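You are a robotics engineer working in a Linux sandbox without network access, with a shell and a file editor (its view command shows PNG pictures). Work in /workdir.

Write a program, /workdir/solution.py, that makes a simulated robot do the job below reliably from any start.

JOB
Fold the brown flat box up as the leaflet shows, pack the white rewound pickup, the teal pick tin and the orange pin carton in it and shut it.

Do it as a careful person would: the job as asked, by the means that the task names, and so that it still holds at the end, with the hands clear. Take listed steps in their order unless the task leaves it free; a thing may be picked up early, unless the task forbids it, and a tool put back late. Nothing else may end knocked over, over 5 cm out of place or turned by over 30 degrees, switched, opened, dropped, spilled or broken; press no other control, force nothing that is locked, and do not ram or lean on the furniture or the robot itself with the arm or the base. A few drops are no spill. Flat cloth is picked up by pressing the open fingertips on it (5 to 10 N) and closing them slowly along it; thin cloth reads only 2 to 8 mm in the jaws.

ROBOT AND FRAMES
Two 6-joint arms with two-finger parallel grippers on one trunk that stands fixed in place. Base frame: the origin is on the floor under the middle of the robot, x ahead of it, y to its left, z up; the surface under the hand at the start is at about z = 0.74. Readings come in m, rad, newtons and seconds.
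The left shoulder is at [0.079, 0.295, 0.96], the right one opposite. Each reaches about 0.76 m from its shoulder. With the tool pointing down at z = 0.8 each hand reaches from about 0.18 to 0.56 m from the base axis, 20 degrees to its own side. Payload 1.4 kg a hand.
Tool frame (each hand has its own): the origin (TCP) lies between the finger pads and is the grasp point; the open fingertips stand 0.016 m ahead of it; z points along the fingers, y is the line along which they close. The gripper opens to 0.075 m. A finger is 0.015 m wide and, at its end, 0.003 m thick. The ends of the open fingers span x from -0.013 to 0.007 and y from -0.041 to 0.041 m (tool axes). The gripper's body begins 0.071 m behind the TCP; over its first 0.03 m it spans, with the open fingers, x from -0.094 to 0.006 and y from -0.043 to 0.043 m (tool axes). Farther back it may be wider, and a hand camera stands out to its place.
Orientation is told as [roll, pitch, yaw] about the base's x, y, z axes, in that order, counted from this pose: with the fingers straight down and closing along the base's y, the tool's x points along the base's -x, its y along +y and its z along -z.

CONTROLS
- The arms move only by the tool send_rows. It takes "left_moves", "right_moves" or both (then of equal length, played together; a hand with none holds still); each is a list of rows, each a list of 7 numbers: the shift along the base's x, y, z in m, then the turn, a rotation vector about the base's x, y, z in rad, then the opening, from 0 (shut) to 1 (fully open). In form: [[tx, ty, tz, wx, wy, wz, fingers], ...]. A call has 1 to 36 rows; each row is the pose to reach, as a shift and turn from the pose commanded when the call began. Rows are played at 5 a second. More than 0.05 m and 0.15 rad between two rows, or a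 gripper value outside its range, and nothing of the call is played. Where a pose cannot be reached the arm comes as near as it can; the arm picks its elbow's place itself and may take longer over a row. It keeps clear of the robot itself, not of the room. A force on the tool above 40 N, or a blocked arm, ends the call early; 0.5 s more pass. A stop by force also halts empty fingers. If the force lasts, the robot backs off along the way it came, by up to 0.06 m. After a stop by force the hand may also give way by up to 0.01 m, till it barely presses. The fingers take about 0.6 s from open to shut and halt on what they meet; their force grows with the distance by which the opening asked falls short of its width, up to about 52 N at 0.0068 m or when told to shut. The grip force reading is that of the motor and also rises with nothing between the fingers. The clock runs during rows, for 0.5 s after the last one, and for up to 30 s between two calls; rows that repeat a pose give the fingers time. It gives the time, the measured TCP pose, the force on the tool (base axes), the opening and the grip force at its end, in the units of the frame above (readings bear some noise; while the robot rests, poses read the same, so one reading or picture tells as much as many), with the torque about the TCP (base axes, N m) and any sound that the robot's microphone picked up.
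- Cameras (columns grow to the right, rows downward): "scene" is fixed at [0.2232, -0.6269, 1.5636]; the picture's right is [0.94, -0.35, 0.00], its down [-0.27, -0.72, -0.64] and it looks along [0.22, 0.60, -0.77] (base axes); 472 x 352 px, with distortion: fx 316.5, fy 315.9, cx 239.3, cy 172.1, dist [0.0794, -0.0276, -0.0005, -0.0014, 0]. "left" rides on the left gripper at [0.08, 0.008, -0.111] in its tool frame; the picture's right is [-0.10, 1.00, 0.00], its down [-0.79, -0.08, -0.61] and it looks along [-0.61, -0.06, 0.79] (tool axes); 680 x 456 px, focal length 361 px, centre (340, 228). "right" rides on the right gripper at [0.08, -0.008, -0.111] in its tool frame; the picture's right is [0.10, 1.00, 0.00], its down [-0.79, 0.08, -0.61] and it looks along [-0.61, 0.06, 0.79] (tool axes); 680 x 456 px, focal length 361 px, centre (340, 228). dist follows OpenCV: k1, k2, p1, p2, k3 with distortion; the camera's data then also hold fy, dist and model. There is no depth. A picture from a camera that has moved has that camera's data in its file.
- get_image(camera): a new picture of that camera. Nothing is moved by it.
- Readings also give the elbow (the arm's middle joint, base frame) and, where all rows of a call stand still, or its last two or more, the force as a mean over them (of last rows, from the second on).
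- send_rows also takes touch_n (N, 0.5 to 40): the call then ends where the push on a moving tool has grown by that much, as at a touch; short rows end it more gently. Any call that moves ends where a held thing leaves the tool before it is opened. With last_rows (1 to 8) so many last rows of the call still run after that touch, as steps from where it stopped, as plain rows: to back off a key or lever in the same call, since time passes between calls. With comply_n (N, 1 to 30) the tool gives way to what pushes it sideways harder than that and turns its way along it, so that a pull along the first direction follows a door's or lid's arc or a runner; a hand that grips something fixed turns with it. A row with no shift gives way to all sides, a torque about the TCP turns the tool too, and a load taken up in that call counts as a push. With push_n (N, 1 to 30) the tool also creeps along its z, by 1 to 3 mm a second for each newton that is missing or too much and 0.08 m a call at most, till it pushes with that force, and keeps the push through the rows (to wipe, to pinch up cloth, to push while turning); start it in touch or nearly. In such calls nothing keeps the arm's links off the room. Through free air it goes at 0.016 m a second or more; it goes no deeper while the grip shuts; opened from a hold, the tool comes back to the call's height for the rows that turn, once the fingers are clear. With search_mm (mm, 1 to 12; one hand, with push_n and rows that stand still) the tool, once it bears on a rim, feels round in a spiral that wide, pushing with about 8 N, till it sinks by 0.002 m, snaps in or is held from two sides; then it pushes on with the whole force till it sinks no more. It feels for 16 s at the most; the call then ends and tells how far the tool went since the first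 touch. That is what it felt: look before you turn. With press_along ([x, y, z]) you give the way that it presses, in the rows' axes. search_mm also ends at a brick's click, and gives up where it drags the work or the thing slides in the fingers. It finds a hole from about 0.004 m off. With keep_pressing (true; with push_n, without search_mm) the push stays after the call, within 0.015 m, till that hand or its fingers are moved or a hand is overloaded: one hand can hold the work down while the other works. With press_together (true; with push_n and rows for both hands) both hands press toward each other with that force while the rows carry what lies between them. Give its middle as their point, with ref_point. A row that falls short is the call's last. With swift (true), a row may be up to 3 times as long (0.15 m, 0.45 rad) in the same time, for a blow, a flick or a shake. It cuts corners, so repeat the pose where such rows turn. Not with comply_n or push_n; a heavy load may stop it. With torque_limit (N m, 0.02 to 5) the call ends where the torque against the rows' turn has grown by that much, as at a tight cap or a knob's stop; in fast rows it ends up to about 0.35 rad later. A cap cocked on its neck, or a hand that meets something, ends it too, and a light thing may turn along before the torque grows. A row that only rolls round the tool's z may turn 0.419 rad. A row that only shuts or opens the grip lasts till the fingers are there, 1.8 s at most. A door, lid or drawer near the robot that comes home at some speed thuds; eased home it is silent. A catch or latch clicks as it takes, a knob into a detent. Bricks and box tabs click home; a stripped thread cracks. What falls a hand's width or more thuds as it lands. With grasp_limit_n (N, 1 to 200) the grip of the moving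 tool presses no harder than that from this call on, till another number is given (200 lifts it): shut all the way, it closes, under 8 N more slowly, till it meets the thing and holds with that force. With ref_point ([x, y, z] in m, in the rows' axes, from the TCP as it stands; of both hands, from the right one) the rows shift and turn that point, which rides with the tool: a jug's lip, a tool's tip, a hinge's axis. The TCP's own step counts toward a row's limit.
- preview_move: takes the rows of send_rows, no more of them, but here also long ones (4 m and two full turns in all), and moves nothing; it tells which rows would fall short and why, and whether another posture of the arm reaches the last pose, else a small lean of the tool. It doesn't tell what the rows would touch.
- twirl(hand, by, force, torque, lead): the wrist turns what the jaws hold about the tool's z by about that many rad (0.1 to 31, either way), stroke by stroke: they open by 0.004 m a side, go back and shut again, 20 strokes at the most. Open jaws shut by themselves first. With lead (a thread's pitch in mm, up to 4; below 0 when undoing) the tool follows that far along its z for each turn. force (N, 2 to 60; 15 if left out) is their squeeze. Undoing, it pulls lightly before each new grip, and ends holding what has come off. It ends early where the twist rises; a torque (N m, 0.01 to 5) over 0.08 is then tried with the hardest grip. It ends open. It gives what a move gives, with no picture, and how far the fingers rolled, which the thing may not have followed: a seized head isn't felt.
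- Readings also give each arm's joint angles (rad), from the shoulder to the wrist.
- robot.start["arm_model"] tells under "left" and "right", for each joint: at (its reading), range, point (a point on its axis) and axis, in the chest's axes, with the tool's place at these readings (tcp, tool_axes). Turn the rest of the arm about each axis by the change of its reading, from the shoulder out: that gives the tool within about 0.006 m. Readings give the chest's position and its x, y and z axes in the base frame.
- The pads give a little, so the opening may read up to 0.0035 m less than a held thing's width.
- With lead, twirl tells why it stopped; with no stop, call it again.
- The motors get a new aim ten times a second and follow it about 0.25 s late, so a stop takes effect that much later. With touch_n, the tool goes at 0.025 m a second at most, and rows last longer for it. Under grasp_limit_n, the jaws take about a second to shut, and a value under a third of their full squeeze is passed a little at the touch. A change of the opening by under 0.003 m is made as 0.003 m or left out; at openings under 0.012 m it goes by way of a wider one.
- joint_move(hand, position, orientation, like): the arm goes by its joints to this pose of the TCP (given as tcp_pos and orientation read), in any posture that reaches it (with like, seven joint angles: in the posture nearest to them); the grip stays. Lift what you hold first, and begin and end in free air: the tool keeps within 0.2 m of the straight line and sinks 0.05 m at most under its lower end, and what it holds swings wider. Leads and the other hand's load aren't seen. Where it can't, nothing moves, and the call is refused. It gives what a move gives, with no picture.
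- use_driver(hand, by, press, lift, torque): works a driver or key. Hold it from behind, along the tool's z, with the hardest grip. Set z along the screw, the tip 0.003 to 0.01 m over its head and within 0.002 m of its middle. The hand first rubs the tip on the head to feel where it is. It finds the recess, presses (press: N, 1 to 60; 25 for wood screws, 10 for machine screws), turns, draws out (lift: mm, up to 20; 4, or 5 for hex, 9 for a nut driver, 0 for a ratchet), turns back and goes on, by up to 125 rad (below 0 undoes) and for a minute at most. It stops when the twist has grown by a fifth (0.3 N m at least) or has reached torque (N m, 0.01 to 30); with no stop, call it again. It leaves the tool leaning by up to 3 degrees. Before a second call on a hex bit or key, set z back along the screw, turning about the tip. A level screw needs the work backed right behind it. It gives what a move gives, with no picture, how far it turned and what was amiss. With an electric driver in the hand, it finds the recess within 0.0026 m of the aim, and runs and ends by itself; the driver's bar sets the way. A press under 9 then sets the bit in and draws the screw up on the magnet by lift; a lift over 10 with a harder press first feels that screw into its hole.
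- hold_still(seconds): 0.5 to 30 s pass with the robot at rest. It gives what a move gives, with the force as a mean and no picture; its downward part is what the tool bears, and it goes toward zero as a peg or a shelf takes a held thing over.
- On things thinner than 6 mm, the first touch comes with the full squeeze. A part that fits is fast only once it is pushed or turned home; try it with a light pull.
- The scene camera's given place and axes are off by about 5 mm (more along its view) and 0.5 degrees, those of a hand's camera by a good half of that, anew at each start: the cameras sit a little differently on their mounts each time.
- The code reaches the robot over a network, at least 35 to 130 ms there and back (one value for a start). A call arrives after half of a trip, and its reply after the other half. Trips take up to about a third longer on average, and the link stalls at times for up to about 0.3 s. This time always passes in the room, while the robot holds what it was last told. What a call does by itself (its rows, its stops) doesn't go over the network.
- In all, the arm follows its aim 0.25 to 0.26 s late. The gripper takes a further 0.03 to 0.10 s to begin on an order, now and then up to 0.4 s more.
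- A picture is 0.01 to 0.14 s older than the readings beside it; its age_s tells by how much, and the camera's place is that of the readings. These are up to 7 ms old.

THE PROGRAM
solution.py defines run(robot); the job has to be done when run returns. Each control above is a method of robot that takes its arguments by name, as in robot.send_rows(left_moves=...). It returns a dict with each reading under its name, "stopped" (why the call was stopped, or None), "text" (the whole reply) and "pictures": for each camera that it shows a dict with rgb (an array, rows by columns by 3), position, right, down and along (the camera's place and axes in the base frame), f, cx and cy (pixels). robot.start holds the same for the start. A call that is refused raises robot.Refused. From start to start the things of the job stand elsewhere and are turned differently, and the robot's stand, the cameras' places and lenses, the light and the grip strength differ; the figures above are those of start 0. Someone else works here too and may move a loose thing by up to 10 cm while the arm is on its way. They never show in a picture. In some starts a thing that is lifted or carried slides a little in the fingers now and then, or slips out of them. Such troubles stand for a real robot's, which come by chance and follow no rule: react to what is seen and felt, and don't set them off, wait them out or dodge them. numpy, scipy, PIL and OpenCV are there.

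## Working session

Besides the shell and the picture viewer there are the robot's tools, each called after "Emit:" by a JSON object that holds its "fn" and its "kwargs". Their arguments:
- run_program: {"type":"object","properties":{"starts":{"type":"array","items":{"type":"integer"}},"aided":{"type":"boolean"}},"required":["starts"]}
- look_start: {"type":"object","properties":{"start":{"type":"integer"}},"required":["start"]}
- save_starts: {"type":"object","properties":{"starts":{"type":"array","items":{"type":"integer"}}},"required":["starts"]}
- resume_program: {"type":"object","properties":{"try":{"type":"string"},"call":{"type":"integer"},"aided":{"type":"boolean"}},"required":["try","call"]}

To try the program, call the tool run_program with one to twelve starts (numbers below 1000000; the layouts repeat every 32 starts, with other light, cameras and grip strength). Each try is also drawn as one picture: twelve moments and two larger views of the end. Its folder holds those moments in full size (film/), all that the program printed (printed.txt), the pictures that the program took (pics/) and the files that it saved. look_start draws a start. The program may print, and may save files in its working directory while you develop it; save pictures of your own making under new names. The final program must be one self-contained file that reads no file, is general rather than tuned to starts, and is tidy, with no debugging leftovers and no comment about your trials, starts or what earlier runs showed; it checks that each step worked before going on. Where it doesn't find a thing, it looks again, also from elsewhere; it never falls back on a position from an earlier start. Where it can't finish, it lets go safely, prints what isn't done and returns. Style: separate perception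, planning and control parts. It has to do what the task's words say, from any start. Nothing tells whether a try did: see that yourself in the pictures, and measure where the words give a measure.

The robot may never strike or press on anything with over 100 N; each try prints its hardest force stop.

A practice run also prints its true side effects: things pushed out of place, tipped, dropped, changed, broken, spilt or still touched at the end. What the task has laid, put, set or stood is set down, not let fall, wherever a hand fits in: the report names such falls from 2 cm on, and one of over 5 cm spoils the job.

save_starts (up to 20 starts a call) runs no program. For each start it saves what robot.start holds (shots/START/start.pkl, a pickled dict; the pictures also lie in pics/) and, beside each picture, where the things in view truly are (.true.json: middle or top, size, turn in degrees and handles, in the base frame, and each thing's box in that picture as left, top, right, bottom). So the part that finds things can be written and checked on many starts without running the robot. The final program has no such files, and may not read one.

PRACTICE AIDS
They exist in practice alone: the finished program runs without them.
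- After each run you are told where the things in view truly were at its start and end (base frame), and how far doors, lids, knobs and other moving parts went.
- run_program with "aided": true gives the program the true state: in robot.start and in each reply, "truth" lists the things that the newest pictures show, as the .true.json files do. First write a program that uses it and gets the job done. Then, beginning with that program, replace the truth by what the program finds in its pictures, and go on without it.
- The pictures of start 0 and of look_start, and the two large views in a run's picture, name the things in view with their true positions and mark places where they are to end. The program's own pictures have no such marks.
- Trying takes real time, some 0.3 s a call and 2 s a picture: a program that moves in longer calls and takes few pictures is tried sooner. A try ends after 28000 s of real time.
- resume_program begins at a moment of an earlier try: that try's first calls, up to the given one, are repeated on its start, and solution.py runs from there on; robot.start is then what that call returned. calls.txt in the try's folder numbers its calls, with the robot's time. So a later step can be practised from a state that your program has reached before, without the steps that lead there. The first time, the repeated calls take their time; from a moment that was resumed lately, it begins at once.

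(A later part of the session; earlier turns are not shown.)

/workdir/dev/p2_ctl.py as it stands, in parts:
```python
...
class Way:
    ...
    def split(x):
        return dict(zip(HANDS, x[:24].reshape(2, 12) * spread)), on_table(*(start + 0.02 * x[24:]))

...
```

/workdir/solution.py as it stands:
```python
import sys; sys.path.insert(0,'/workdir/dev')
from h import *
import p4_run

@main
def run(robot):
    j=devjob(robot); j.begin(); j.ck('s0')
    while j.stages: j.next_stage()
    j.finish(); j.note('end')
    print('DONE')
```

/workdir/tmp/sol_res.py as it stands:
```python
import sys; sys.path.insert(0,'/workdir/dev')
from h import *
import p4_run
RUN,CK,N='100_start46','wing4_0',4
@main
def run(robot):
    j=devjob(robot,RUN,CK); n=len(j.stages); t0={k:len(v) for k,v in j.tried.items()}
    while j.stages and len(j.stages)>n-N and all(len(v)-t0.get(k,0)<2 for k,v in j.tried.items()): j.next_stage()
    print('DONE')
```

```bash
cd /workdir; cat dev/p2_ctl.py
```

```text
from p1_vis import *  # DEV
# ============================================================================
# Control
# ============================================================================

OPENING = 75 * MM
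TIP = np.array([1.5, 0, 16]) * MM
LET_GO, OUT_OF_REACH = "left the tool", "out of reach"


class GiveUp(Exception):
    """The job can't go on."""


class Setback(Exception):
    """A step went wrong in a way that may be put right."""


class Blocked(Exception):
    """An item can't be seen, or no way to take it is clear."""


class Arm:
    """One arm: what it was told, what it reads, and how its true pose differs from that."""

    FLEX = np.array([0.0, 0.0007, 0.0042, 0.017, 0.008, 0.0])
    STIFFNESS = np.array([300.0, 200.0, 200.0, 17.0, 13.3, 11.5])
    FRICTION = np.array([1.0, 1.0, 0.8, 0.07, 0.03, 0.05])

    def __init__(self, start, hand):
        self.hand = hand
        self.chain = Chain(start, hand)
        self.offsets = np.zeros(6)
        self.mount = np.zeros(6)
        self.grip = min(1.0, start[hand + "_width"] / OPENING)
        self.update(start)
        self.told = self.read
        self.aim, self.effort = self.read, np.zeros(3)
        self.adrift = False

    def update(self, reply):
        orientation = Rotation.from_euler("xyz", reply[self.hand + "_orientation"]).as_matrix()
        self.read = pose(reply[self.hand + "_tcp_pos"], orientation @ TOOL_DOWN)
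        self.joints = self.chain.solve(self.read, np.array(reply[self.hand + "_joint angles"])[Chain.JOINTS])[0]
        self.width = reply[self.hand + "_width"]
        self.force = np.array(reply[self.hand + "_force"])

    def bend(self, joints, offsets=None):
        """By how much the true joint angles exceed the read ones."""
        tool, points, axes = self.chain.links(joints)
        centres = np.array([(points[1] + points[2]) / 2, 0.375 * points[2] + 0.625 * points[3],
                            apply(tool, [-0.04, 0, -0.13])])
        weights = np.array([(14, 16, 12), (14, 16, 12), (0, 16, 12), (0, 0, 12), (0, 0, 12), (0, 0, 12)])
        torques = -np.cross(axes, weights @ centres - weights.sum(1)[:, None] * points)[:, 2]
        return (self.offsets if offsets is None else offsets) + self.FLEX * torques

    def true_tool(self, joints, offsets=None):
        return self.chain.forward(joints + self.bend(joints, offsets))

    def true_camera(self, shot, offsets=None, mount=None):
        on_tool = inverse(self.chain.forward(shot.joints)) @ shot.told
        return nudged(self.true_tool(shot.joints, offsets) @ on_tool, self.mount if mount is None else mount)

    @property
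    def tool(self):
        """Where the tool truly is."""
        return self.true_tool(self.joints)

    @property
    def way(self):
        """The waypoint that it was last given."""
        return Way(self.aim, self.grip * OPENING, self.effort)

    def rest_here(self, adrift=False):
        self.told, self.aim, self.effort, self.adrift = self.read, self.tool, np.zeros(3), adrift

    def levers(self, joints):
        """The torque in each joint for a force at the fingertips."""
        tool, points, axes = self.chain.links(joints)
        return np.cross(axes, apply(tool, TIP) - points)

    @property
    def push(self):
        """The force with which the fingertips push, judged by how far the joints trail their aims."""
        torques = (self.chain.solve(self.told, self.joints)[0] - self.joints) * self.STIFFNESS
        return np.linalg.lstsq(self.levers(self.joints) / self.FRICTION[:, None], torques / self.FRICTION, None)[0]

    def order_for(self, way, joints):
        """The pose to tell so that the tool pushes with a waypoint's effort at its true pose.

        Also gives the joint angles there, and by how much the arm falls short of it.
        """
        bend = self.bend(joints)
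        true, miss = self.chain.solve(way.pose, joints + bend)
        joints = true - self.bend(true - bend)
        told = joints + self.levers(joints) @ way.effort / self.STIFFNESS
        order = self.chain.forward(told)
        shift = self.chain.way_off_chest(order, way.width)
        return pose(shift) @ order, joints, miss + max(0.0, -self.chain.margin(told)) * 0.2 + np.linalg.norm(shift)

    def adopt(self, offsets, mount):
        """Takes on calibrated joint offsets and a camera mount."""
        self.offsets, self.mount = offsets, mount
        self.aim = self.true_tool(self.chain.solve(self.told, self.joints)[0])
        near = self.chain.solve(hand_pose((0.25, 0.55 * self.chain.points[0, 1], TABLE_Z)), self.joints)[0]
        self.chain.drift = apply(self.true_tool(near), -0.08 * Z) - apply(self.chain.forward(near), -0.08 * Z)


class Rig:
    """The two arms and the cameras."""

    def __init__(self, robot):
        self.robot = robot
        self.arms = {hand: Arm(robot.start, hand) for hand in HANDS}
        self.reply = robot.start
        self.heard = []

    def take(self, reply):
        self.reply = reply
        for arm in self.arms.values():
            arm.update(reply)
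        self.heard += [line for line in reply["text"].splitlines() if "sound" in line or "click" in line]

    @property
    def clicks(self):
        return "".join(self.heard).count("click")

    def shot_of(self, camera, picture):
        if camera not in self.arms:
            return Shot(picture)
        shot = Shot(picture, camera, self.arms[camera].joints)
        shot.camera = self.arms[camera].true_camera(shot)
        shot.hide_gripper(self.arms[camera].read, self.arms[camera].width)
        return shot

    def look(self, camera):
        return self.shot_of(camera, self.robot.get_image(camera=camera)["pictures"][camera])

    def wait(self, seconds=0.5):
        self.take(self.robot.hold_still(seconds=seconds))

    def move(self, step=0.03, swing=0.12, rest=0, grip=None, retries=3, strict=True, **paths):
        """Takes the hands through lists of waypoints, in step with each other, with a limit on the grip (N).

        Card that slides out of the jaws stops a call too; the move then goes on, up to so many retries.
        Any other stop, or a pose out of reach, is a setback if the move is strict.
        """
        now = {hand: self.arms[hand].way for hand in paths}
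        pushing = {hand: [arm.way] for hand, arm in self.arms.items() if arm.effort.any()}
        rows = {hand: [] for hand in paths}
        for index in range(max(map(len, paths.values()))):
            goals = {hand: path[index].after(now[hand]) if index < len(path) else now[hand]
                     for hand, path in paths.items()}
            count = max(now[hand].rows_to(goals[hand], step, swing) for hand in paths)
            for hand in paths:
                rows[hand] += [now[hand].toward(goals[hand], k / count) for k in range(1, count + 1)]
            now = goals
        rows = {hand: ways + ways[-1:] * rest for hand, ways in rows.items()}
        orders = {hand: self.orders(hand, ways, strict) for hand, ways in rows.items()}
        for first in range(0, len(next(iter(orders.values()))), 36):
            stopped, row = self.send({hand: order[first:first + 36] for hand, order in orders.items()}, grip)
            if stopped and LET_GO in stopped and retries:
                print("   resumed", first + row)  # DEV
                left_over = {hand: ways[first + row:] for hand, ways in rows.items()}
                return self.move(step, swing, 0, grip, retries - 1, strict, **{**pushing, **left_over})
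            if stopped and strict:
                raise Setback(stopped)
            if stopped:
                return

    def fly(self, goals, **options):
        """Takes each hand to one waypoint through free air."""
        paths = {hand: unwinding(self.arms[hand].chain, self.arms[hand].aim, goal) for hand, goal in goals.items()}
        self.move(**paths, step=0.04, **options)
        self.settle(*goals)

    def orders(self, hand, ways, strict):
        """The pose to tell for each waypoint, none of them more than a row's length from the one before."""
        arm, result = self.arms[hand], []
        joints, told = arm.joints, arm.told
        for way in ways:
            order, joints, miss = arm.order_for(way, joints)
            if miss > way.leeway and strict:
                raise Setback(f"the {hand} hand is {OUT_OF_REACH} at {np.round(way.pose[:3, 3], 3)}")
            shift, angle = distance(told, order)
            told = blend(told, order, 1 / max(1, shift / 0.049, angle / 0.147))
            result.append((told, way))
        return result

    def send(self, orders, grip):
        """Plays rows. Gives why they were cut short, or None, and the last row that was begun."""
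        arguments = {"grasp_limit_n": grip} if grip else {}
        for hand, order in orders.items():
            told = self.arms[hand].told
            arguments[hand + "_moves"] = [[*map(float, goal[:3, 3] - told[:3, 3]),
                                           *map(float, turn_vector(goal[:3, :3] @ told[:3, :3].T)),
                                           float(np.clip(way.width / OPENING, 0, 1))] for goal, way in order]
        self.take(self.robot.send_rows(**arguments))
        short = [line for line in self.reply["text"].splitlines() if OUT_OF_REACH in line]
        stopped = self.reply["stopped"] or "".join(short) or None
        named = re.search(r"row (\d+)", stopped or "")
        for hand, order in orders.items():
            arm = self.arms[hand]
            row = min(int(named[1]), len(order)) - 1 if named else len(order) - 1
            arm.told, way = order[row]
            arm.aim, arm.grip, arm.effort = way.pose, way.width / OPENING, way.effort
        for hand in HANDS if self.reply["stopped"] else orders if short else ():
            self.arms[hand].rest_here(adrift=True)
        return stopped, row

    def settle(self, *hands):
        """After a stop an arm's commanded pose is known only roughly. In free air it gets a new one: the pose that it has."""
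        for hand, arm in self.arms.items():
            if arm.adrift and hand in hands:
                self.take(self.robot.joint_move(hand=hand, position=list(self.reply[hand + "_tcp_pos"]),
                                                orientation=list(self.reply[hand + "_orientation"]),
                                                like=list(self.reply[hand + "_joint angles"])))
                arm.rest_here()


class Way:
    """A waypoint: the tool's true pose, its opening and the force that it pushes with. None keeps a value."""

    def __init__(self, pose=None, width=None, effort=(0.0, 0.0, 0.0)):
        self.pose, self.width, self.effort = pose, width, np.array(effort, float)

    @property
    def leeway(self):
        """By how much the hand may fall short of it: more in the air above the box than at work."""
        return 30 * MM if apply(self.pose, TIP)[2] > TABLE_Z + 0.065 and not self.effort.any() else 8 * MM

    def after(self, last):
        return Way(last.pose if self.pose is None else self.pose, last.width if self.width is None else self.width,
                   self.effort)

    def toward(self, goal, share):
        return Way(blend(self.pose, goal.pose, share), self.width + share * (goal.width - self.width),
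                   self.effort + share * (goal.effort - self.effort))

    def strained(self):
        """About the pose that the soft arm has to be told for this."""
        wrist = apply(self.pose, (-0.044, 0, -0.2))
        swing = np.cross(apply(self.pose, TIP) - wrist, self.effort) / 14
        return pose(self.effort * [1.2, 1.2, 0.6] * MM) @ about(wrist, swing) @ self.pose

    def rows_to(self, goal, step, swing):
        force = np.linalg.norm(goal.effort - self.effort)
        shift, angle = distance(self.pose, goal.pose)
        return int(np.ceil(max(1, shift / step + force / 15, force / 4, angle / swing + force / 8,
                               abs(goal.width - self.width) / (0.35 * OPENING)) - 1e-3))


def hand_pose(tip, yaw=0.0, lean=(0.0, 0.0), finger=0.0):
    """The tool's pose with a fingertip at a point.

    The hand is turned by yaw, and then its top leans over by the vector lean (rad) about that fingertip.
    finger is the tip's place along the closing line.
    """
    rotation = turn(np.cross(Z, [*lean, 0.0])) @ turn(yaw * Z) @ TOOL_DOWN
    return pose(np.asarray(tip) - rotation @ (TIP + finger * Y), rotation)


def unwinding(chain, start, goal):
    """The way to a waypoint, on which the wrist doesn't turn through the end of its range."""
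    def roll(tool):
        outward = tool[:2, 3] - chain.points[0, :2]
        return wrap(yaw_of(tool) + np.pi - np.arctan2(outward[1], outward[0]))

    change = roll(goal.pose) - roll(start)
    halfway = pose((start + goal.pose)[:3, 3] / 2 + 0.02 * Z, turn((yaw_of(start) + np.pi + change / 2) * Z) @ TOOL_DOWN)
    return [Way(halfway, goal.width), goal] if abs(change) > 2.4 else [goal]


def calibrate(rig, fits):
    """Fits both arms' joint offsets and camera mounts to views of the blank and of the open fingers.

    Gives the blank's pose, or None if the views are too few or disagree, as when it was moved in between.
    """
    mounts = []
    for hand, arm in rig.arms.items():
        shots = [fit.shot for fit in fits if fit.shot.hand == hand]
        if len(shots) < 4:
            return None
        mounts.append(MountFit(shots, inverse(arm.chain.forward(shots[0].joints)) @ shots[0].told, OPENING))
    print("mounts", [round(float(m.share), 2) for m in mounts])  # DEV
    guess = fits[0].box
    start = np.array([*guess[:2, 3], yaw_of(guess)])
    spread = np.r_[[0.015, 0.015, 0.03, 0.06, 0.06, 0.06], MountFit.SPREAD]
    slack = np.diag(np.r_[[0.003] * 3, [0.0007] * 3] ** 2)
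    weights = [np.linalg.cholesky(np.linalg.inv(np.linalg.inv(fit.information) + slack)).T for fit in fits]

    def split(x):
        return dict(zip(HANDS, x[:24].reshape(2, 12) * spread)), on_table(*(start + 0.02 * x[24:]))

    def residuals(x):
        errors, box = split(x)
        result = [np.r_[error[:6] / spread[:6], 0.7 * mount.weight @ (error[6:] - mount.change)]
                  for error, mount in zip(errors.values(), mounts)]
        for fit, weight in zip(fits, weights):
            error = errors[fit.shot.hand]
            seen = rig.arms[fit.shot.hand].true_camera(fit.shot, error[:6], error[6:]) @ fit.view
            gap = inverse(box) @ seen
            result.append(weight @ np.r_[turn_vector(gap[:3, :3]), gap[:3, 3]])
        return np.concatenate(result)

    first = np.concatenate([np.r_[np.zeros(6), mount.change] / spread for mount in mounts] + [np.zeros(3)])
    solution = least_squares(residuals, first, loss="soft_l1", f_scale=2.0, max_nfev=20)
    errors, box = split(solution.x)
    print("misfits", np.abs(solution.fun[24:]).reshape(-1, 6).max(1))  # DEV
    if np.abs(solution.fun[24:]).max() > 8:
        return None
    for hand, error in errors.items():
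        rig.arms[hand].adopt(error[:6], error[6:])
    return box
```

```bash
cd /workdir; sleep 200; cat tmp/f1.txt tmp/f2.txt; cat tmp/short.sh tmp/sh2.sh; cat runs/103_start49/cks.txt | tr '\n' ';'; echo; cat runs/103_start36/cks.txt | tr '\n' ';'
```

```text
14 755 >l(393,-59,-84) touch/r{lbody: 8} back/l{rbody: 7} back/r{lbody: 7} rolled/l{rbody: 6, hands: 3} r130/l{rbody: 8, hands: 1} >l(380,1,-100) view wing/l{lbody: 6} >l(386,-65,-87) gripped/l{lbody: 6} peak/r{rbody: 2} flap/r{rbody: 2} upright/l{lbody: 4}
4 710 >l(374,78,-97) touch/r{lbody: 8} back/l{rbody: 7} back/r{lbody: 7} touch/l{lbody: 8} hooked/l{lbody: 6} up/l{lbody: 6} rolled/l{rbody: 6, hands: 3} r130/l{rbody: 8, hands: 1} >l(353,12,-77) gripped/l{lbody: 6} upright/r{rroom: 8} wing held/r{rroom: 8} peak/l{lbody: 2} flap/l{lbody: 2} upright/r{rbody: 4}
24 766 >l(347,115,-90) touch/r{lbody: 8} back/l{rbody: 7} back/r{lbody: 7} >l(333,115,-110) touch/l{lbody: 8} hooked/l{lbody: 6} up/l{lbody: 6} rolled/l{rbody: 6, hands: 3} r130/l{rbody: 8, hands: 1} >l(333,115,-93) >l(366,2,-80) gripped/l{lbody: 6} peak/l{lbody: 2} flap/l{lbody: 2} upright/r{rbody: 4}
8 766 >l(307,92,-94) touch/r{lbody: 8} back/l{rbody: 7} front/r{rbody: 8} back/r{lbody: 7} >l(327,72,-44) touch/r{lbody: 7} rolled/r{lbody: 6} r130/r{lbody: 7, hands: 6} >l(300,66,-97) >l(340,26,-73) gripped/l{lbody: 6} view wing/r{lbody: 8} peak/l{lbody: 2} flap/l{lbody: 2} upright/r{rbody: 4}
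#!/bin/bash
# usage: short.sh run pattern
f=/workdir/runs/$1/log.txt; [ -f $f ] || f=/workdir/runs/$1/printed.txt
sed -E 's/ (LS|RS)=(89|9[0-3]) / /g; s/ (LS|RS)=(89|9[0-3]) / /g; s/ (lfe|rfe|lbe|rbe)=(8[0-9]|90)\b//g; s/ box\[[^]]*\] -?[0-9]+ t0//' $f | grep -E "${2:-.}" | cut -c1-${3:-170}
#!/bin/bash
# usage: sh2.sh run from-pattern nlines width
sed -n "/$2/,\$p" /workdir/runs/$1/log.txt | head -${3:-30} | sed -E 's/ (LS|RS)=(89|9[0-3]) / /g; s/ (LS|RS)=(89|9[0-3]) / /g; s/ (lfe|rfe|lbe|rbe)=(8[0-9]|90|-4[0-9]|-3[89])\b//g; s/ FW=(89|90)//; s/ box\[[^]]*\] -?[0-9]+ t0//; s/, /,/g; s/tip//g' | cut -c1-${4:-150}
s0 54;side12_0 57;side12_1 74;side12_2 87;side11_0 107;ears10_0 125;ears9_0 148;catch8_0 171;catch8_1 184;roll7_0 196;r130 200;lip6_0 218;lip6_1 237;lip6_2 249;lip6_3 261;back5_0 280;wing4_0 304;wing3_0 328;flap2_0 344;pickup_0 359;tin_0 372;carton_0 385;shut1_0 404;over 408;
s0 27;side12_0 30;side11_0 57;side11_1 72;ears10_0 88;ears9_0 111;catch8_0 136;catch8_1 149;roll7_0 163;r130 167;lip6_0 181;lip6_1 199;back5_0 211;wing4_0 227;wing3_0 251;flap2_0 267;pickup_0 279;tin_0 292;carton_0 305;shut1_0 324;over 328;shut1_1 354;over 358;
```

```bash
cd /workdir; sed -i "s/^RUN,CK,N=.*/RUN,CK,N='103_start49','side12_0',2/" tmp/sol_res.py; cp tmp/sol_res.py solution.py; cat tmp/f1.txt tmp/f2.txt | tail -4 | cut -c1-400
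```

```text
14 755 >l(393,-59,-84) touch/r{lbody: 8} back/l{rbody: 7} back/r{lbody: 7} rolled/l{rbody: 6, hands: 3} r130/l{rbody: 8, hands: 1} >l(380,1,-100) view wing/l{lbody: 6} >l(386,-65,-87) gripped/l{lbody: 6} peak/r{rbody: 2} flap/r{rbody: 2} upright/l{lbody: 4}
4 710 >l(374,78,-97) touch/r{lbody: 8} back/l{rbody: 7} back/r{lbody: 7} touch/l{lbody: 8} hooked/l{lbody: 6} up/l{lbody: 6} rolled/l{rbody: 6, hands: 3} r130/l{rbody: 8, hands: 1} >l(353,12,-77) gripped/l{lbody: 6} upright/r{rroom: 8} wing held/r{rroom: 8} peak/l{lbody: 2} flap/l{lbody: 2} upright/r{rbody: 4}
24 766 >l(347,115,-90) touch/r{lbody: 8} back/l{rbody: 7} back/r{lbody: 7} >l(333,115,-110) touch/l{lbody: 8} hooked/l{lbody: 6} up/l{lbody: 6} rolled/l{rbody: 6, hands: 3} r130/l{rbody: 8, hands: 1} >l(333,115,-93) >l(366,2,-80) gripped/l{lbody: 6} peak/l{lbody: 2} flap/l{lbody: 2} upright/r{rbody: 4}
8 766 >l(307,92,-94) touch/r{lbody: 8} back/l{rbody: 7} front/r{rbody: 8} back/r{lbody: 7} >l(327,72,-44) touch/r{lbody: 7} rolled/r{lbody: 6} r130/r{lbody: 7, hands: 6} >l(300,66,-97) >l(340,26,-73) gripped/l{lbody: 6} view wing/r{lbody: 8} peak/l{lbody: 2} flap/l{lbody: 2} upright/r{rbody: 4}
```

Emit:
{"fn": "resume_program", "kwargs": {"try": "103_start49", "call": 57, "aided": true}}

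```text
start 49: the program ran to its end; ended at 228 s after 41 calls; force stops 0; side effects: none; picture: runs/104_start49/film.png
truly, at the start (base frame, m): brown flat box middle [0.389, -0.007, 0.741], turned -70.0 degrees; white rewound pickup middle [0.29, 0.227, 0.749], turned -151.0 degrees; brown flat box inside top [0.391, -0.007, 0.743], turned -70.0 degrees; teal pick tin middle [0.484, -0.243, 0.748], turned -171.0 degrees; orange pin carton middle [0.412, -0.194, 0.748], turned 113.0 degrees; brown flat box right front ear middle [0.353, -0.146, 0.741], turned to -0.0 degrees (shut 90.0, open 0.0); brown flat box left side middle [0.349, 0.104, 0.741], turned to 0.0 degrees (shut 90.0, open 0.0); brown flat box left front ear middle [0.274, 0.076, 0.741], turned to -0.0 degrees (shut 90.0, open 0.0); brown flat box right side middle [0.429, -0.119, 0.741], turned to 0.0 degrees (shut 90.0, open 0.0); small valve middle [0.358, -0.329, 0.778], turned -90.0 degrees; brown flat box left back ear middle [0.422, 0.13, 0.741], turned to 0.0 degrees (shut 90.0, open 0.0); small valve middle [0.42, -0.329, 0.778], turned -90.0 degrees; brown flat box front wall middle [0.315, -0.034, 0.741], turned to -0.0 degrees (shut 90.0, open 0.0); brown flat box wall top middle [0.292, -0.042, 0.741], turned to -0.0 degrees (shut 90.0, open 0.0); brown flat box inner wall middle [0.269, -0.051, 0.741], turned to -0.0 degrees (shut 90.0, open 0.0); brown flat box right back ear middle [0.502, -0.092, 0.741], turned to 0.0 degrees (shut 90.0, open 0.0)
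truly, at the end (base frame, m): brown flat box middle [0.389, -0.008, 0.741], turned -70.0 degrees; white rewound pickup middle [0.29, 0.227, 0.749], turned -151.0 degrees; brown flat box inside top [0.39, -0.007, 0.743], turned -70.0 degrees; teal pick tin middle [0.484, -0.243, 0.748], turned -171.0 degrees; orange pin carton middle [0.412, -0.194, 0.748], turned 113.0 degrees; brown flat box right side middle [0.422, -0.098, 0.763], turned to 91.0 degrees (shut 90.0, open 0.0); brown flat box left front ear middle [0.281, 0.073, 0.763], turned to -39.6 degrees (shut 90.0, open 0.0); brown flat box left side middle [0.356, 0.082, 0.763], turned to 91.5 degrees (shut 90.0, open 0.0); brown flat box right front ear middle [0.357, -0.14, 0.763], turned to -38.6 degrees (shut 90.0, open 0.0); brown flat box right back ear middle [0.495, -0.088, 0.763], turned to -38.7 degrees (shut 90.0, open 0.0); brown flat box left back ear middle [0.419, 0.121, 0.763], turned to -39.7 degrees (shut 90.0, open 0.0); brown flat box front wall middle [0.315, -0.035, 0.742], turned to 0.0 degrees (shut 90.0, open 0.0); brown flat box back wall middle [0.462, 0.019, 0.742], turned to 0.1 degrees (shut 90.0, open 0.0); brown flat box wall top middle [0.292, -0.043, 0.742], turned to -0.0 degrees (shut 90.0, open 0.0); brown flat box inner wall middle [0.269, -0.051, 0.742], turned to -0.0 degrees (shut 90.0, open 0.0); brown flat box right lid wing middle [0.57, -0.057, 0.742], turned to -0.0 degrees (shut 90.0, open 0.0)
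truly, parts that move: brown flat box right front ear turns from 90 (shut) to 0 (open) degrees: -0 at the start, -74 to -0 on the way, -38.6 at the end; brown flat box left side turns from 90 (shut) to 0 (open) degrees: 0 at the start, 0 to 159.6 on the way, 91.5 at the end; brown flat box left front ear turns from 90 (shut) to 0 (open) degrees: -0 at the start, -74.7 to -0 on the way, -39.6 at the end; brown flat box right side turns from 90 (shut) to 0 (open) degrees: 0 at the start, 0 to 159.4 on the way, 91 at the end; brown flat box left back ear turns from 90 (shut) to 0 (open) degrees: 0 at the start, -74.7 to 0.1 on the way, -39.7 at the end; brown flat box front wall turns from 90 (shut) to 0 (open) degrees: -0 at the start, -0 to -0 on the way, 0 at the end; brown flat box wall top turns from 90 (shut) to 0 (open) degrees: -0 at the start, -0 to -0 on the way, -0 at the end; brown flat box inner wall turns from 90 (shut) to 0 (open) degrees: -0 at the start, -0 to -0 on the way, -0 at the end
DONE
```

```bash
cd /workdir; tmp/short.sh 104_start49 . 170
```

```text
  [60] fit side l n188 s0.97 d[-0.1, 0.4, -0.3] 0.1 
side left 0
  eases side [([0.0, 0.0, 0.0], np.float64(0.0)), ([0.0, 0.0, 0.0], np.float64(0.0)), ([0.0, 0.0, 0.0], np.float64(0.0))]
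[62] 133s touch:  |l tip[-150.4, -0.1, -2.4] P[0.0, 0.1, -3.3] w0
[63] 135s push:  |l tip[-134.4, -1.0, -1.4] P[14.9, 0.1, -8.4] w0
[64] 138s bite: LS=1 |l tip[-134.5, -0.9, -0.5] P[15.0, -0.1, -6.4] w0
[65] 140s caught 19 24: LS=26 |l tip[-130.4, -1.6, 17.3] P[15.0, -0.6, -7.3] w0
[66] 141s caught 26 31: LS=33 |l tip[-128.5, -1.3, 21.9] P[14.8, -0.5, -8.8] w0
[67] 142s caught 31 36: LS=38 |l tip[-126.2, -1.7, 25.3] P[14.4, -0.4, -9.4] w0
[68] 146s hooked 40: LS=35 |l tip[-129.7, -0.5, 18.0] P[5.7, -0.3, -2.5] w0
[69] 148s hooked 52: LS=48 |l tip[-123.3, -1.5, 24.9] P[7.2, -0.4, -2.1] w0
[70] 149s hooked 73: LS=71 |l tip[-108.0, -2.4, 30.4] P[4.8, 0.1, -0.4] w0
[71] 152s peak: LS=146 lfe=-22 lbe=-22 |l tip[-72.4, -4.2, 14.3] P[6.7, 0.1, -17.3] w0
  [77] fit side l n213 s0.98 d[0.9, -1.5, 0.2] -0.2 LS?=91/92 lfe?=-40/-40 lbe?=-38/-40
  [80] fit side r n195 s0.97 d[-2.2, -1.0, 0.1] 0.4 
side right 0
  eases side [([0.0, 0.0, 0.0], np.float64(0.0)), ([0.0, 0.0, 0.0], np.float64(0.0)), ([0.0, 0.0, 0.0], np.float64(0.0))]
[82] 192s touch: lfe=-40 lbe=-40 |r tip[150.8, -0.8, -2.2] P[0.1, 0.0, -2.4] w0
[83] 195s push: lfe=-40 lbe=-40 |r tip[136.2, -0.3, -2.7] P[-15.1, 0.5, -6.8] w0
[84] 198s bite: lfe=-40 lbe=-40 |r tip[137.0, -0.1, -1.9] P[-15.8, -0.0, -3.6] w0
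[85] 200s caught 19 16: RS=15 lfe=-40 lbe=-40 |r tip[135.2, 0.1, 10.1] P[-14.9, -0.3, 1.8] w0
[86] 201s caught 30 26: RS=26 lfe=-40 lbe=-40 |r tip[132.5, 0.0, 17.0] P[-14.9, -0.2, -0.7] w0
[87] 202s caught 36 30: RS=31 lfe=-40 lbe=-40 |r tip[131.2, -0.3, 20.1] P[-14.5, -0.1, -1.5] w0
[88] 203s caught 41 35: RS=35 lfe=-40 lbe=-40 |r tip[129.2, -0.5, 23.1] P[-14.1, 0.1, -3.3] w0
[89] 207s hooked 35: RS=32 lfe=-40 lbe=-40 |r tip[133.3, -1.5, 15.3] P[-5.4, 0.2, 0.2] w0
[90] 208s hooked 49: RS=47 lfe=-40 lbe=-40 |r tip[125.9, -1.5, 23.6] P[-5.8, 0.4, -0.1] w0
[91] 210s hooked 70: RS=71 lfe=-40 lbe=-40 |r tip[110.7, -1.0, 29.7] P[-4.4, 0.4, -0.4] w0
[92] 213s peak: RS=144 lfe=-40 rfe=-19 lbe=-40 rbe=-19 |r tip[74.7, -2.0, 12.7] P[-6.8, -0.0, -13.7] w0
  [98] fit side r n227 s0.99 d[0.1, -0.2, -0.0] 0.0 RS?=90/91 rfe?=-39/-39 rbe?=-37/-39
DONE
```

```bash
cd /workdir; for d in runs/103_*; do echo "== $d"; grep -A12 -E "^catch (left|right)" $d/log.txt | sed -E 's/ (LS|RS)=(8[0-9]|9[0-9])//g; s/ (lfe|rfe|lbe|rbe)=([0-9]+)//g; s/ box\[[^]]*\] -?[0-9]+ t0//; s/, /,/g; s/tip//g; s/np.float64//g' | grep -E "catch|push|bite|eased|hooked|up:" | grep -v "fit catch" | cut -c1-120; done 2>&1 | head -170
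```

```text
== runs/103_start33
catch left 0
  eases catch [([0.0,7.0,0.0],(0.8)),([0.0,0.0,0.0],(0.0))]
[135] 430s push: |l [-52.8,-135.6,5.8] P[7.5,-0.3,-3.9] w72
[136] 433s bite: |l [-53.0,-135.2,5.9] P[7.3,-0.3,-4.7] w72
[136] 433s hooked: |l [-53.0,-135.2,5.9] P[7.3,-0.3,-4.7] w72
[137] 437s up: FW=68 top=8 IW=7 |l [-56.8,-62.6,80.4] P[8.3,4.6,-5.1] w72
== runs/103_start34
catch left 0
  eases catch [([0.0,0.0,0.0],(0.0)),([0.0,0.0,0.0],(0.0))]
[133] 428s push: top=-1 IW=-1 |l [-51.5,-134.8,0.9] P[6.2,-0.2,-2.3] w73
[134] 431s bite: top=-2 IW=-2 |l [-52.1,-134.9,-0.2] P[5.8,0.1,-0.5] w72
[134] 431s hooked: top=-2 IW=-2 |l [-52.1,-134.9,-0.2] P[5.8,0.1,-0.5] w72
[135] 435s up: FW=86 top=6 IW=4 |l [-53.5,-51.0,77.3] P[6.6,2.1,-1.5] w73
== runs/103_start36
catch left 0
  eases catch [([0.0,7.0,0.0],(1.1)),([0.0,0.0,0.0],(0.0))]
[139] 430s push: |l [-50.4,-135.2,6.4] P[6.9,-0.4,-6.6] w72
[140] 433s bite: |l [-50.4,-135.0,6.2] P[6.8,-0.3,-5.2] w72
[140] 433s hooked: |l [-50.4,-135.0,6.2] P[6.8,-0.3,-5.2] w72
[141] 437s up: top=1 IW=1 |l [-30.9,-36.9,79.0] P[-0.5,-0.1,0.5] w71
catch: the finger lost the inner wall's edge
catch left 1
  eases catch [([0.0,7.0,0.0],(1.3)),([0.0,0.0,0.0],(0.0))]
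[152] 466s push: top=1 IW=1 |l [-51.0,-135.5,6.1] P[6.8,-0.2,-4.0] w73
[153] 468s bite: top=1 IW=1 |l [-50.9,-135.2,6.1] P[7.0,-0.3,-5.2] w73
[153] 468s hooked: top=1 IW=1 |l [-50.9,-135.2,6.1] P[7.0,-0.3,-5.2] w73
[154] 473s up: FW=77 top=6 IW=5 |l [-54.2,-57.1,79.3] P[7.4,3.4,-5.3] w73
== runs/103_start40
catch left 0
  eases catch [([0.0,7.0,0.0],(1.1)),([0.0,14.0,0.0],(0.5))]
[156] 477s push: top=1 BW=3 lid=2 |l [-59.4,-135.5,4.6] P[9.2,0.1,-3.5] w73
[157] 478s eased: top=1 BW=3 lid=2 |l [-58.1,-135.5,4.6] P[9.0,-0.1,-3.4] w73
[158] 478s eased: top=1 BW=3 lid=2 |l [-55.2,-139.8,5.5] P[8.1,1.0,0.7] w73
[159] 479s eased: top=1 BW=3 lid=2 |l [-55.2,-140.7,6.4] P[7.9,0.7,1.2] w73
[160] 482s bite: top=1 BW=3 lid=2 |l [-55.2,-140.5,4.9] P[7.6,1.6,-0.3] w72
[160] 482s hooked: top=1 BW=3 lid=2 |l [-55.2,-140.5,4.9] P[7.6,1.6,-0.3] w72
[161] 486s up: FW=7 BW=3 lid=2 |l [-35.2,-42.3,75.5] P[-0.9,0.1,1.9] w72
catch: the finger lost the inner wall's edge
catch left 1
  eases catch [([0.0,7.0,0.0],(1.5)),([0.0,14.0,0.0],(0.5))]
[171] 513s hooked: FW=7 BW=2 lid=2 |l [-55.8,-135.3,18.1] P[7.1,1.0,2.0] w73
[172] 517s up: FW=8 BW=2 lid=2 |l [-35.6,-45.2,75.2] P[-0.6,0.1,1.6] w72
catch: the finger lost the inner wall's edge
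catch left 2
  eases catch [([0.0,7.0,0.0],(2.1)),([0.0,14.0,0.0],(0.5))]
[182] 543s hooked: FW=8 BW=2 lid=2 |l [-55.2,-134.8,21.7] P[8.0,0.5,-0.5] w73
[183] 547s up: FW=9 IW=1 BW=2 lid=2 |l [-36.2,-44.6,75.8] P[0.0,-0.1,-1.1] w72
catch: the finger lost the inner wall's edge
catch right 3
  eases catch [([0.0,0.0,0.0],(0.0)),([0.0,14.0,0.0],(0.5))]
[201] 601s hooked: FW=9 BW=1 lid=1 |r [53.1,-134.0,20.0] P[-5.8,0.3,2.9] w72
[202] 605s up: FW=91 top=5 IW=4 BW=1 lid=1 |r [51.0,-50.2,75.6] P[-4.9,1.6,1.2] w72
== runs/103_start44
catch left 0
  eases catch [([0.0,7.0,0.0],(0.8)),([0.0,0.0,0.0],(0.0))]
[137] 441s push: FW=1 |l [-51.4,-134.9,5.0] P[6.5,-0.3,-2.7] w72
[138] 444s bite: FW=1 |l [-51.7,-134.6,4.8] P[6.8,-0.4,-4.3] w72
[138] 444s hooked: FW=1 |l [-51.7,-134.6,4.8] P[6.8,-0.4,-4.3] w72
[139] 448s up: FW=83 top=6 IW=4 |l [-55.3,-52.7,77.2] P[7.7,2.3,-3.4] w72
== runs/103_start46
catch right 0
  eases catch [([0.0,7.0,0.0],(0.7)),([0.0,0.0,0.0],(0.0))]
[136] 423s push: |r [50.8,-135.1,5.9] P[-6.7,-0.3,-5.5] w73
[137] 425s bite: FW=1 |r [51.1,-134.8,6.0] P[-7.4,-0.6,-7.8] w72
[137] 425s hooked: FW=1 |r [51.1,-134.8,6.0] P[-7.4,-0.6,-7.8] w72
[138] 429s up: FW=81 top=6 IW=4 |r [53.4,-54.2,77.8] P[-7.4,3.1,-4.0] w73
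== runs/103_start47
catch left 0
  eases catch [([0.0,7.0,0.0],(0.7)),([0.0,0.0,0.0],(0.0))]
[148] 460s push: |l [-51.7,-135.6,4.9] P[6.1,0.0,-2.9] w72
[149] 462s bite: |l [-51.3,-135.7,4.9] P[6.5,-0.1,-4.0] w72
[149] 462s hooked: |l [-51.3,-135.7,4.9] P[6.5,-0.1,-4.0] w72
[150] 466s up: top=1 IW=1 |l [-31.4,-36.9,77.2] P[-0.4,-0.1,0.2] w72
catch: the finger lost the inner wall's edge
catch left 1
  eases catch [([0.0,7.0,0.0],(0.7)),([0.0,0.0,0.0],(0.0))]
[161] 492s push: FW=1 top=1 IW=1 |l [-50.6,-136.0,5.2] P[6.6,-0.1,-4.0] w73
[162] 495s bite: FW=1 top=1 IW=1 |l [-50.8,-136.0,3.1] P[6.0,0.8,-0.9] w73
[162] 495s hooked: FW=1 top=1 IW=1 |l [-50.8,-136.0,3.1] P[6.0,0.8,-0.9] w73
[163] 499s up: FW=82 top=6 IW=5 |l [-53.0,-54.9,76.7] P[6.9,2.7,-4.1] w73
== runs/103_start48
catch left 0
  eases catch [([0.0,7.0,0.0],(0.7)),([0.0,0.0,0.0],(0.0))]
[124] 382s push: |l [-51.6,-135.4,5.4] P[7.0,-0.1,-3.8] w72
[125] 384s bite: |l [-51.9,-135.2,5.3] P[7.1,-0.1,-3.7] w72
[125] 384s hooked: |l [-51.9,-135.2,5.3] P[7.1,-0.1,-3.7] w72
[126] 388s up: |l [-30.0,-35.5,77.7] P[-0.7,-0.2,0.9] w72
catch: the finger lost the inner wall's edge
catch left 1
  eases catch [([0.0,7.0,0.0],(0.7)),([0.0,0.0,0.0],(0.0))]
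[137] 416s push: |l [-51.5,-135.5,6.0] P[7.0,-0.1,-5.7] w72
[138] 418s bite: |l [-51.5,-135.3,5.6] P[7.0,-0.2,-4.1] w72
[138] 418s hooked: |l [-51.5,-135.3,5.6] P[7.0,-0.2,-4.1] w72
[139] 423s up: FW=30 |l [-45.8,-48.7,77.9] P[4.9,2.2,-1.8] w72
catch: not yet as it should be: front
catch left 2
  eases catch [([0.0,7.0,0.0],(0.7)),([0.0,0.0,0.0],(0.0))]
[150] 459s hooked: FW=29 |l [-54.3,-119.6,45.4] P[8.6,0.9,-1.8] w73
[151] 462s up: FW=80 top=4 IW=2 |l [-57.3,-54.7,75.1] P[7.5,2.4,-1.8] w73
== runs/103_start49
catch right 0
  eases catch [([0.0,7.0,0.0],(0.7)),([0.0,0.0,0.0],(0.0))]
[174] 496s push: |r [52.2,-134.2,4.8] P[-6.7,-0.4,-5.4] w72
[175] 499s bite: |r [52.4,-134.3,4.2] P[-7.4,-0.4,-5.1] w72
[175] 499s hooked: |r [52.4,-134.3,4.2] P[-7.4,-0.4,-5.1] w72
[176] 503s up: FW=25 |r [38.0,-38.6,75.9] P[-0.9,0.3,0.7] w72
catch: the finger lost the inner wall's edge
catch right 1
  eases catch [([0.0,7.0,0.0],(0.7)),([0.0,0.0,0.0],(0.0))]
[186] 530s hooked: FW=26 |r [52.3,-123.8,40.6] P[-7.6,0.6,-0.7] w73
[187] 534s up: FW=91 top=5 IW=4 |r [51.8,-48.3,74.3] P[-5.9,1.4,-1.6] w72
== runs/103_start51
catch left 0
  eases catch [([0.0,0.0,0.0],(0.1)),([0.0,0.0,0.0],(0.0))]
[135] 437s push: FW=1 |l [-51.5,-135.3,5.7] P[7.2,0.3,-6.3] w73
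[136] 439s bite: FW=1 |l [-51.5,-135.4,5.5] P[7.2,0.1,-5.9] w73
[136] 439s hooked: FW=1 |l [-51.5,-135.4,5.5] P[7.2,0.1,-5.9] w73
[137] 444s up: FW=91 top=6 IW=5 |l [-52.2,-47.1,77.2] P[5.8,1.9,0.1] w73
== runs/103_start52
catch left 0
  eases catch [([0.0,7.0,0.0],(13.2)),([0.0,0.0,0.0],(0.0))]
[125] 381s push: |l [-51.6,-134.6,6.2] P[6.7,-0.5,-3.6] w73
[126] 383s bite: |l [-51.9,-134.4,6.0] P[6.8,-0.5,-4.3] w73
[126] 383s hooked: |l [-51.9,-134.4,6.0] P[6.8,-0.5,-4.3] w73
[127] 387s up: IW=1 |l [-33.2,-36.2,78.3] P[0.3,-0.1,-1.8] w72
catch: the finger lost the inner wall's edge
catch left 1
  eases catch [([0.0,7.0,0.0],(13.6)),([0.0,0.0,0.0],(0.0))]
[138] 414s push: IW=1 |l [-51.6,-135.0,6.1] P[6.9,-0.5,-5.2] w73
[139] 416s bite: IW=1 |l [-51.9,-134.9,6.0] P[7.0,-0.5,-5.1] w73
[139] 416s hooked: IW=1 |l [-51.9,-134.9,6.0] P[7.0,-0.5,-5.1] w73
[140] 421s up: FW=82 top=6 IW=4 |l [-53.5,-53.1,78.6] P[7.2,2.6,-3.8] w73
== runs/103_start56
catch left 0
  eases catch [([0.0,7.0,0.0],(1.0)),([0.0,0.0,0.0],(0.0))]
[146] 441s push: |l [-54.6,-134.1,4.4] P[7.5,-0.7,-5.3] w73
[147] 442s eased: |l [-52.8,-134.7,5.0] P[7.1,-0.5,-3.3] w73
[148] 444s bite: |l [-52.9,-134.4,4.6] P[7.2,-0.6,-5.6] w73
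[148] 444s hooked: |l [-52.9,-134.4,4.6] P[7.2,-0.6,-5.6] w73
[149] 449s up: IW=1 |l [-35.3,-38.7,75.8] P[-0.0,-0.1,-0.5] w72
catch: the finger lost the inner wall's edge
catch left 1
  eases catch [([0.0,7.0,0.0],(1.1)),([0.0,0.0,0.0],(0.0))]
[160] 476s push: IW=1 |l [-53.1,-134.2,5.1] P[7.0,-0.8,-6.1] w73
[161] 478s bite: IW=1 |l [-53.1,-134.3,4.8] P[7.2,-0.6,-5.3] w73
[161] 478s hooked: IW=1 |l [-53.1,-134.3,4.8] P[7.2,-0.6,-5.3] w73
[162] 482s up: FW=78 top=6 IW=5 |l [-54.9,-55.6,77.4] P[7.2,3.1,-4.2] w73
```

```bash
cd /workdir; python3 - <<'E'
import glob,re
from collections import defaultdict
st=defaultdict(list)
for f in sorted(glob.glob('runs/*/log.txt')):
    L=open(f).read().splitlines()
    for i,l in enumerate(L):
        if l.startswith('  eases catch') and i+1<len(L):
            e=re.findall(r'\(\[([^\]]*)\]',l)[0]
            seg=[]
            for m in L[i+1:i+12]:
                seg.append(m)
                if ' up:' in m or m.startswith('catch'): break
            flat=any('bite' in m for m in seg)
            up=[m for m in seg if ' up:' in m]
            if not up: continue
            fw=re.search(r'FW=(-?\d+)',up[0]); fw=int(fw[1]) if fw else 0
            hk=[m for m in seg if 'hooked' in m]
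            tip=re.search(r'tip\[([^\]]*)\] P\[([^\]]*)\]',hk[0]) if hk else None
            st[(f.split('/')[1][:3],e,flat)].append(fw)
for k,v in st.items(): print(k,v)
E
grep -n "def finger_edges" -A22 dev/p0_geo.py; grep -n "def hand_points" -B2 -A22 dev/p0_geo.py
```

```text
('081', '0.0, 0.0, 0.0', True) [91, 91, 90]
('081', '0.0, 7.0, 0.0', True) [78, 0, 23, 27, 25, 0, 86, 69, 65]
('081', '0.0, 7.0, 0.0', False) [88, 90, 90]
('084', '0.0, 7.0, 0.0', True) [0, 86, 6, 91, 0, 26, 20, 0, 82]
('084', '0.0, 0.0, 0.0', True) [90, 76, 88, 91]
('084', '0.0, 7.0, 0.0', False) [90, 89]
('089', '0.0, 7.0, 0.0', True) [0, 81, 0, 70, 0, 89, 80, 0, 69, 71, 26, 0, 91]
('089', '0.0, 0.0, 0.0', True) [80, 90]
('089', '0.0, 7.0, 0.0', False) [83]
('090', '0.0, 7.0, 0.0', True) [85, 84]
('090', '0.0, 0.0, 0.0', True) [91]
('096', '0.0, 0.0, 0.0', True) [91]
('096', '0.0, 7.0, 0.0', True) [0, 24, 0, 80, 16]
('096', '0.0, 7.0, 0.0', False) [90, 89]
('103', '0.0, 7.0, 0.0', True) [68, 0, 77, 7, 83, 81, 0, 82, 0, 30, 25, 0, 82, 0, 78]
('103', '0.0, 0.0, 0.0', True) [86, 91]
('103', '0.0, 7.0, 0.0', False) [8, 9, 80, 91]
('103', '0.0, 0.0, 0.0', False) [91]
169:def finger_edges(width=0.0):
170-    """Points along the long edges of both fingers, in the tool's frame."""
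171-    z = np.arange(16.0, -50.0, -1.0)
172-    slanted = np.interp(z, [-50, -45, -35, -20, 0, 16], [-98, -75, -52, -36, -17, -4])
173-    thickness = np.interp(z, [-60, -30, -10, 0, 16], [27, 14, 7, 5, 2.5])
174-    return np.concatenate([np.c_[x, side * (y * MM + width / 2) / MM, z] * MM for side in (-1, 1)
175-                           for x in (slanted, 0 * z + 7) for y in (0 * z, thickness)])
176-
177-
178-def block(low, high, spacing):
179-    """Points all over the faces of a block (mm)."""
180-    axes = [np.linspace(a, b, max(2, int((b - a) / spacing) + 1)) for a, b in zip(low, high)]
181-    points = np.stack(np.meshgrid(*axes), -1).reshape(-1, 3)
182-    return points[((points == low) | (points == high)).any(1)] * MM
183-
184-
185-GRIPPER_BODY = block((-94, -55, -101), (6, 55, -71), 10)
186-WRIST_AND_CAMERA = np.r_[block((-74, -30, -260), (-14, 30, -101), 12), block((-14, -15, -150), (80, 15, -125), 12),
187-                         apply(pose((0.08, 0, -0.111), turn(-0.66 * Y)), block((-21, -29, -23), (21, 29, 3), 8))]
188-
189-
190-def hand_points(width):
191-    """Points all over a hand, in the tool's frame."""
188-
189-
190:def hand_points(width):
191-    """Points all over a hand, in the tool's frame."""
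192-    half = width / MM / 2 + 27
193-    return np.r_[finger_edges(width)[::3], block((-98, -half, -71), (7, half, -50), 10), GRIPPER_BODY, WRIST_AND_CAMERA]
194-
195-
196-def within(outline, points):
197-    """Which points lie inside a convex outline."""
198-    hull = cv2.convexHull(np.float32(outline / MM))[:, 0] * MM
199-    sides, offsets = np.roll(hull, -1, 0) - hull, points[:, None, :2] - hull
200-    return (sides[:, 0] * offsets[..., 1] - sides[:, 1] * offsets[..., 0] >= 0).all(1)
201-
202-
203-def over_floor(box, point):
204-    return bool(within(PANELS["floor"].outline, apply(inverse(box), [point]))[0])
205-
206-
207-def outer_gap(name, frame, points):
208-    """The least distance of the points over a panel from its outer face."""
209-    local = apply(inverse(frame), points)
210-    over = within(PANELS[name].outline, local)
211-    return -local[over, 2].max() if over.any() else np.inf
212-
```

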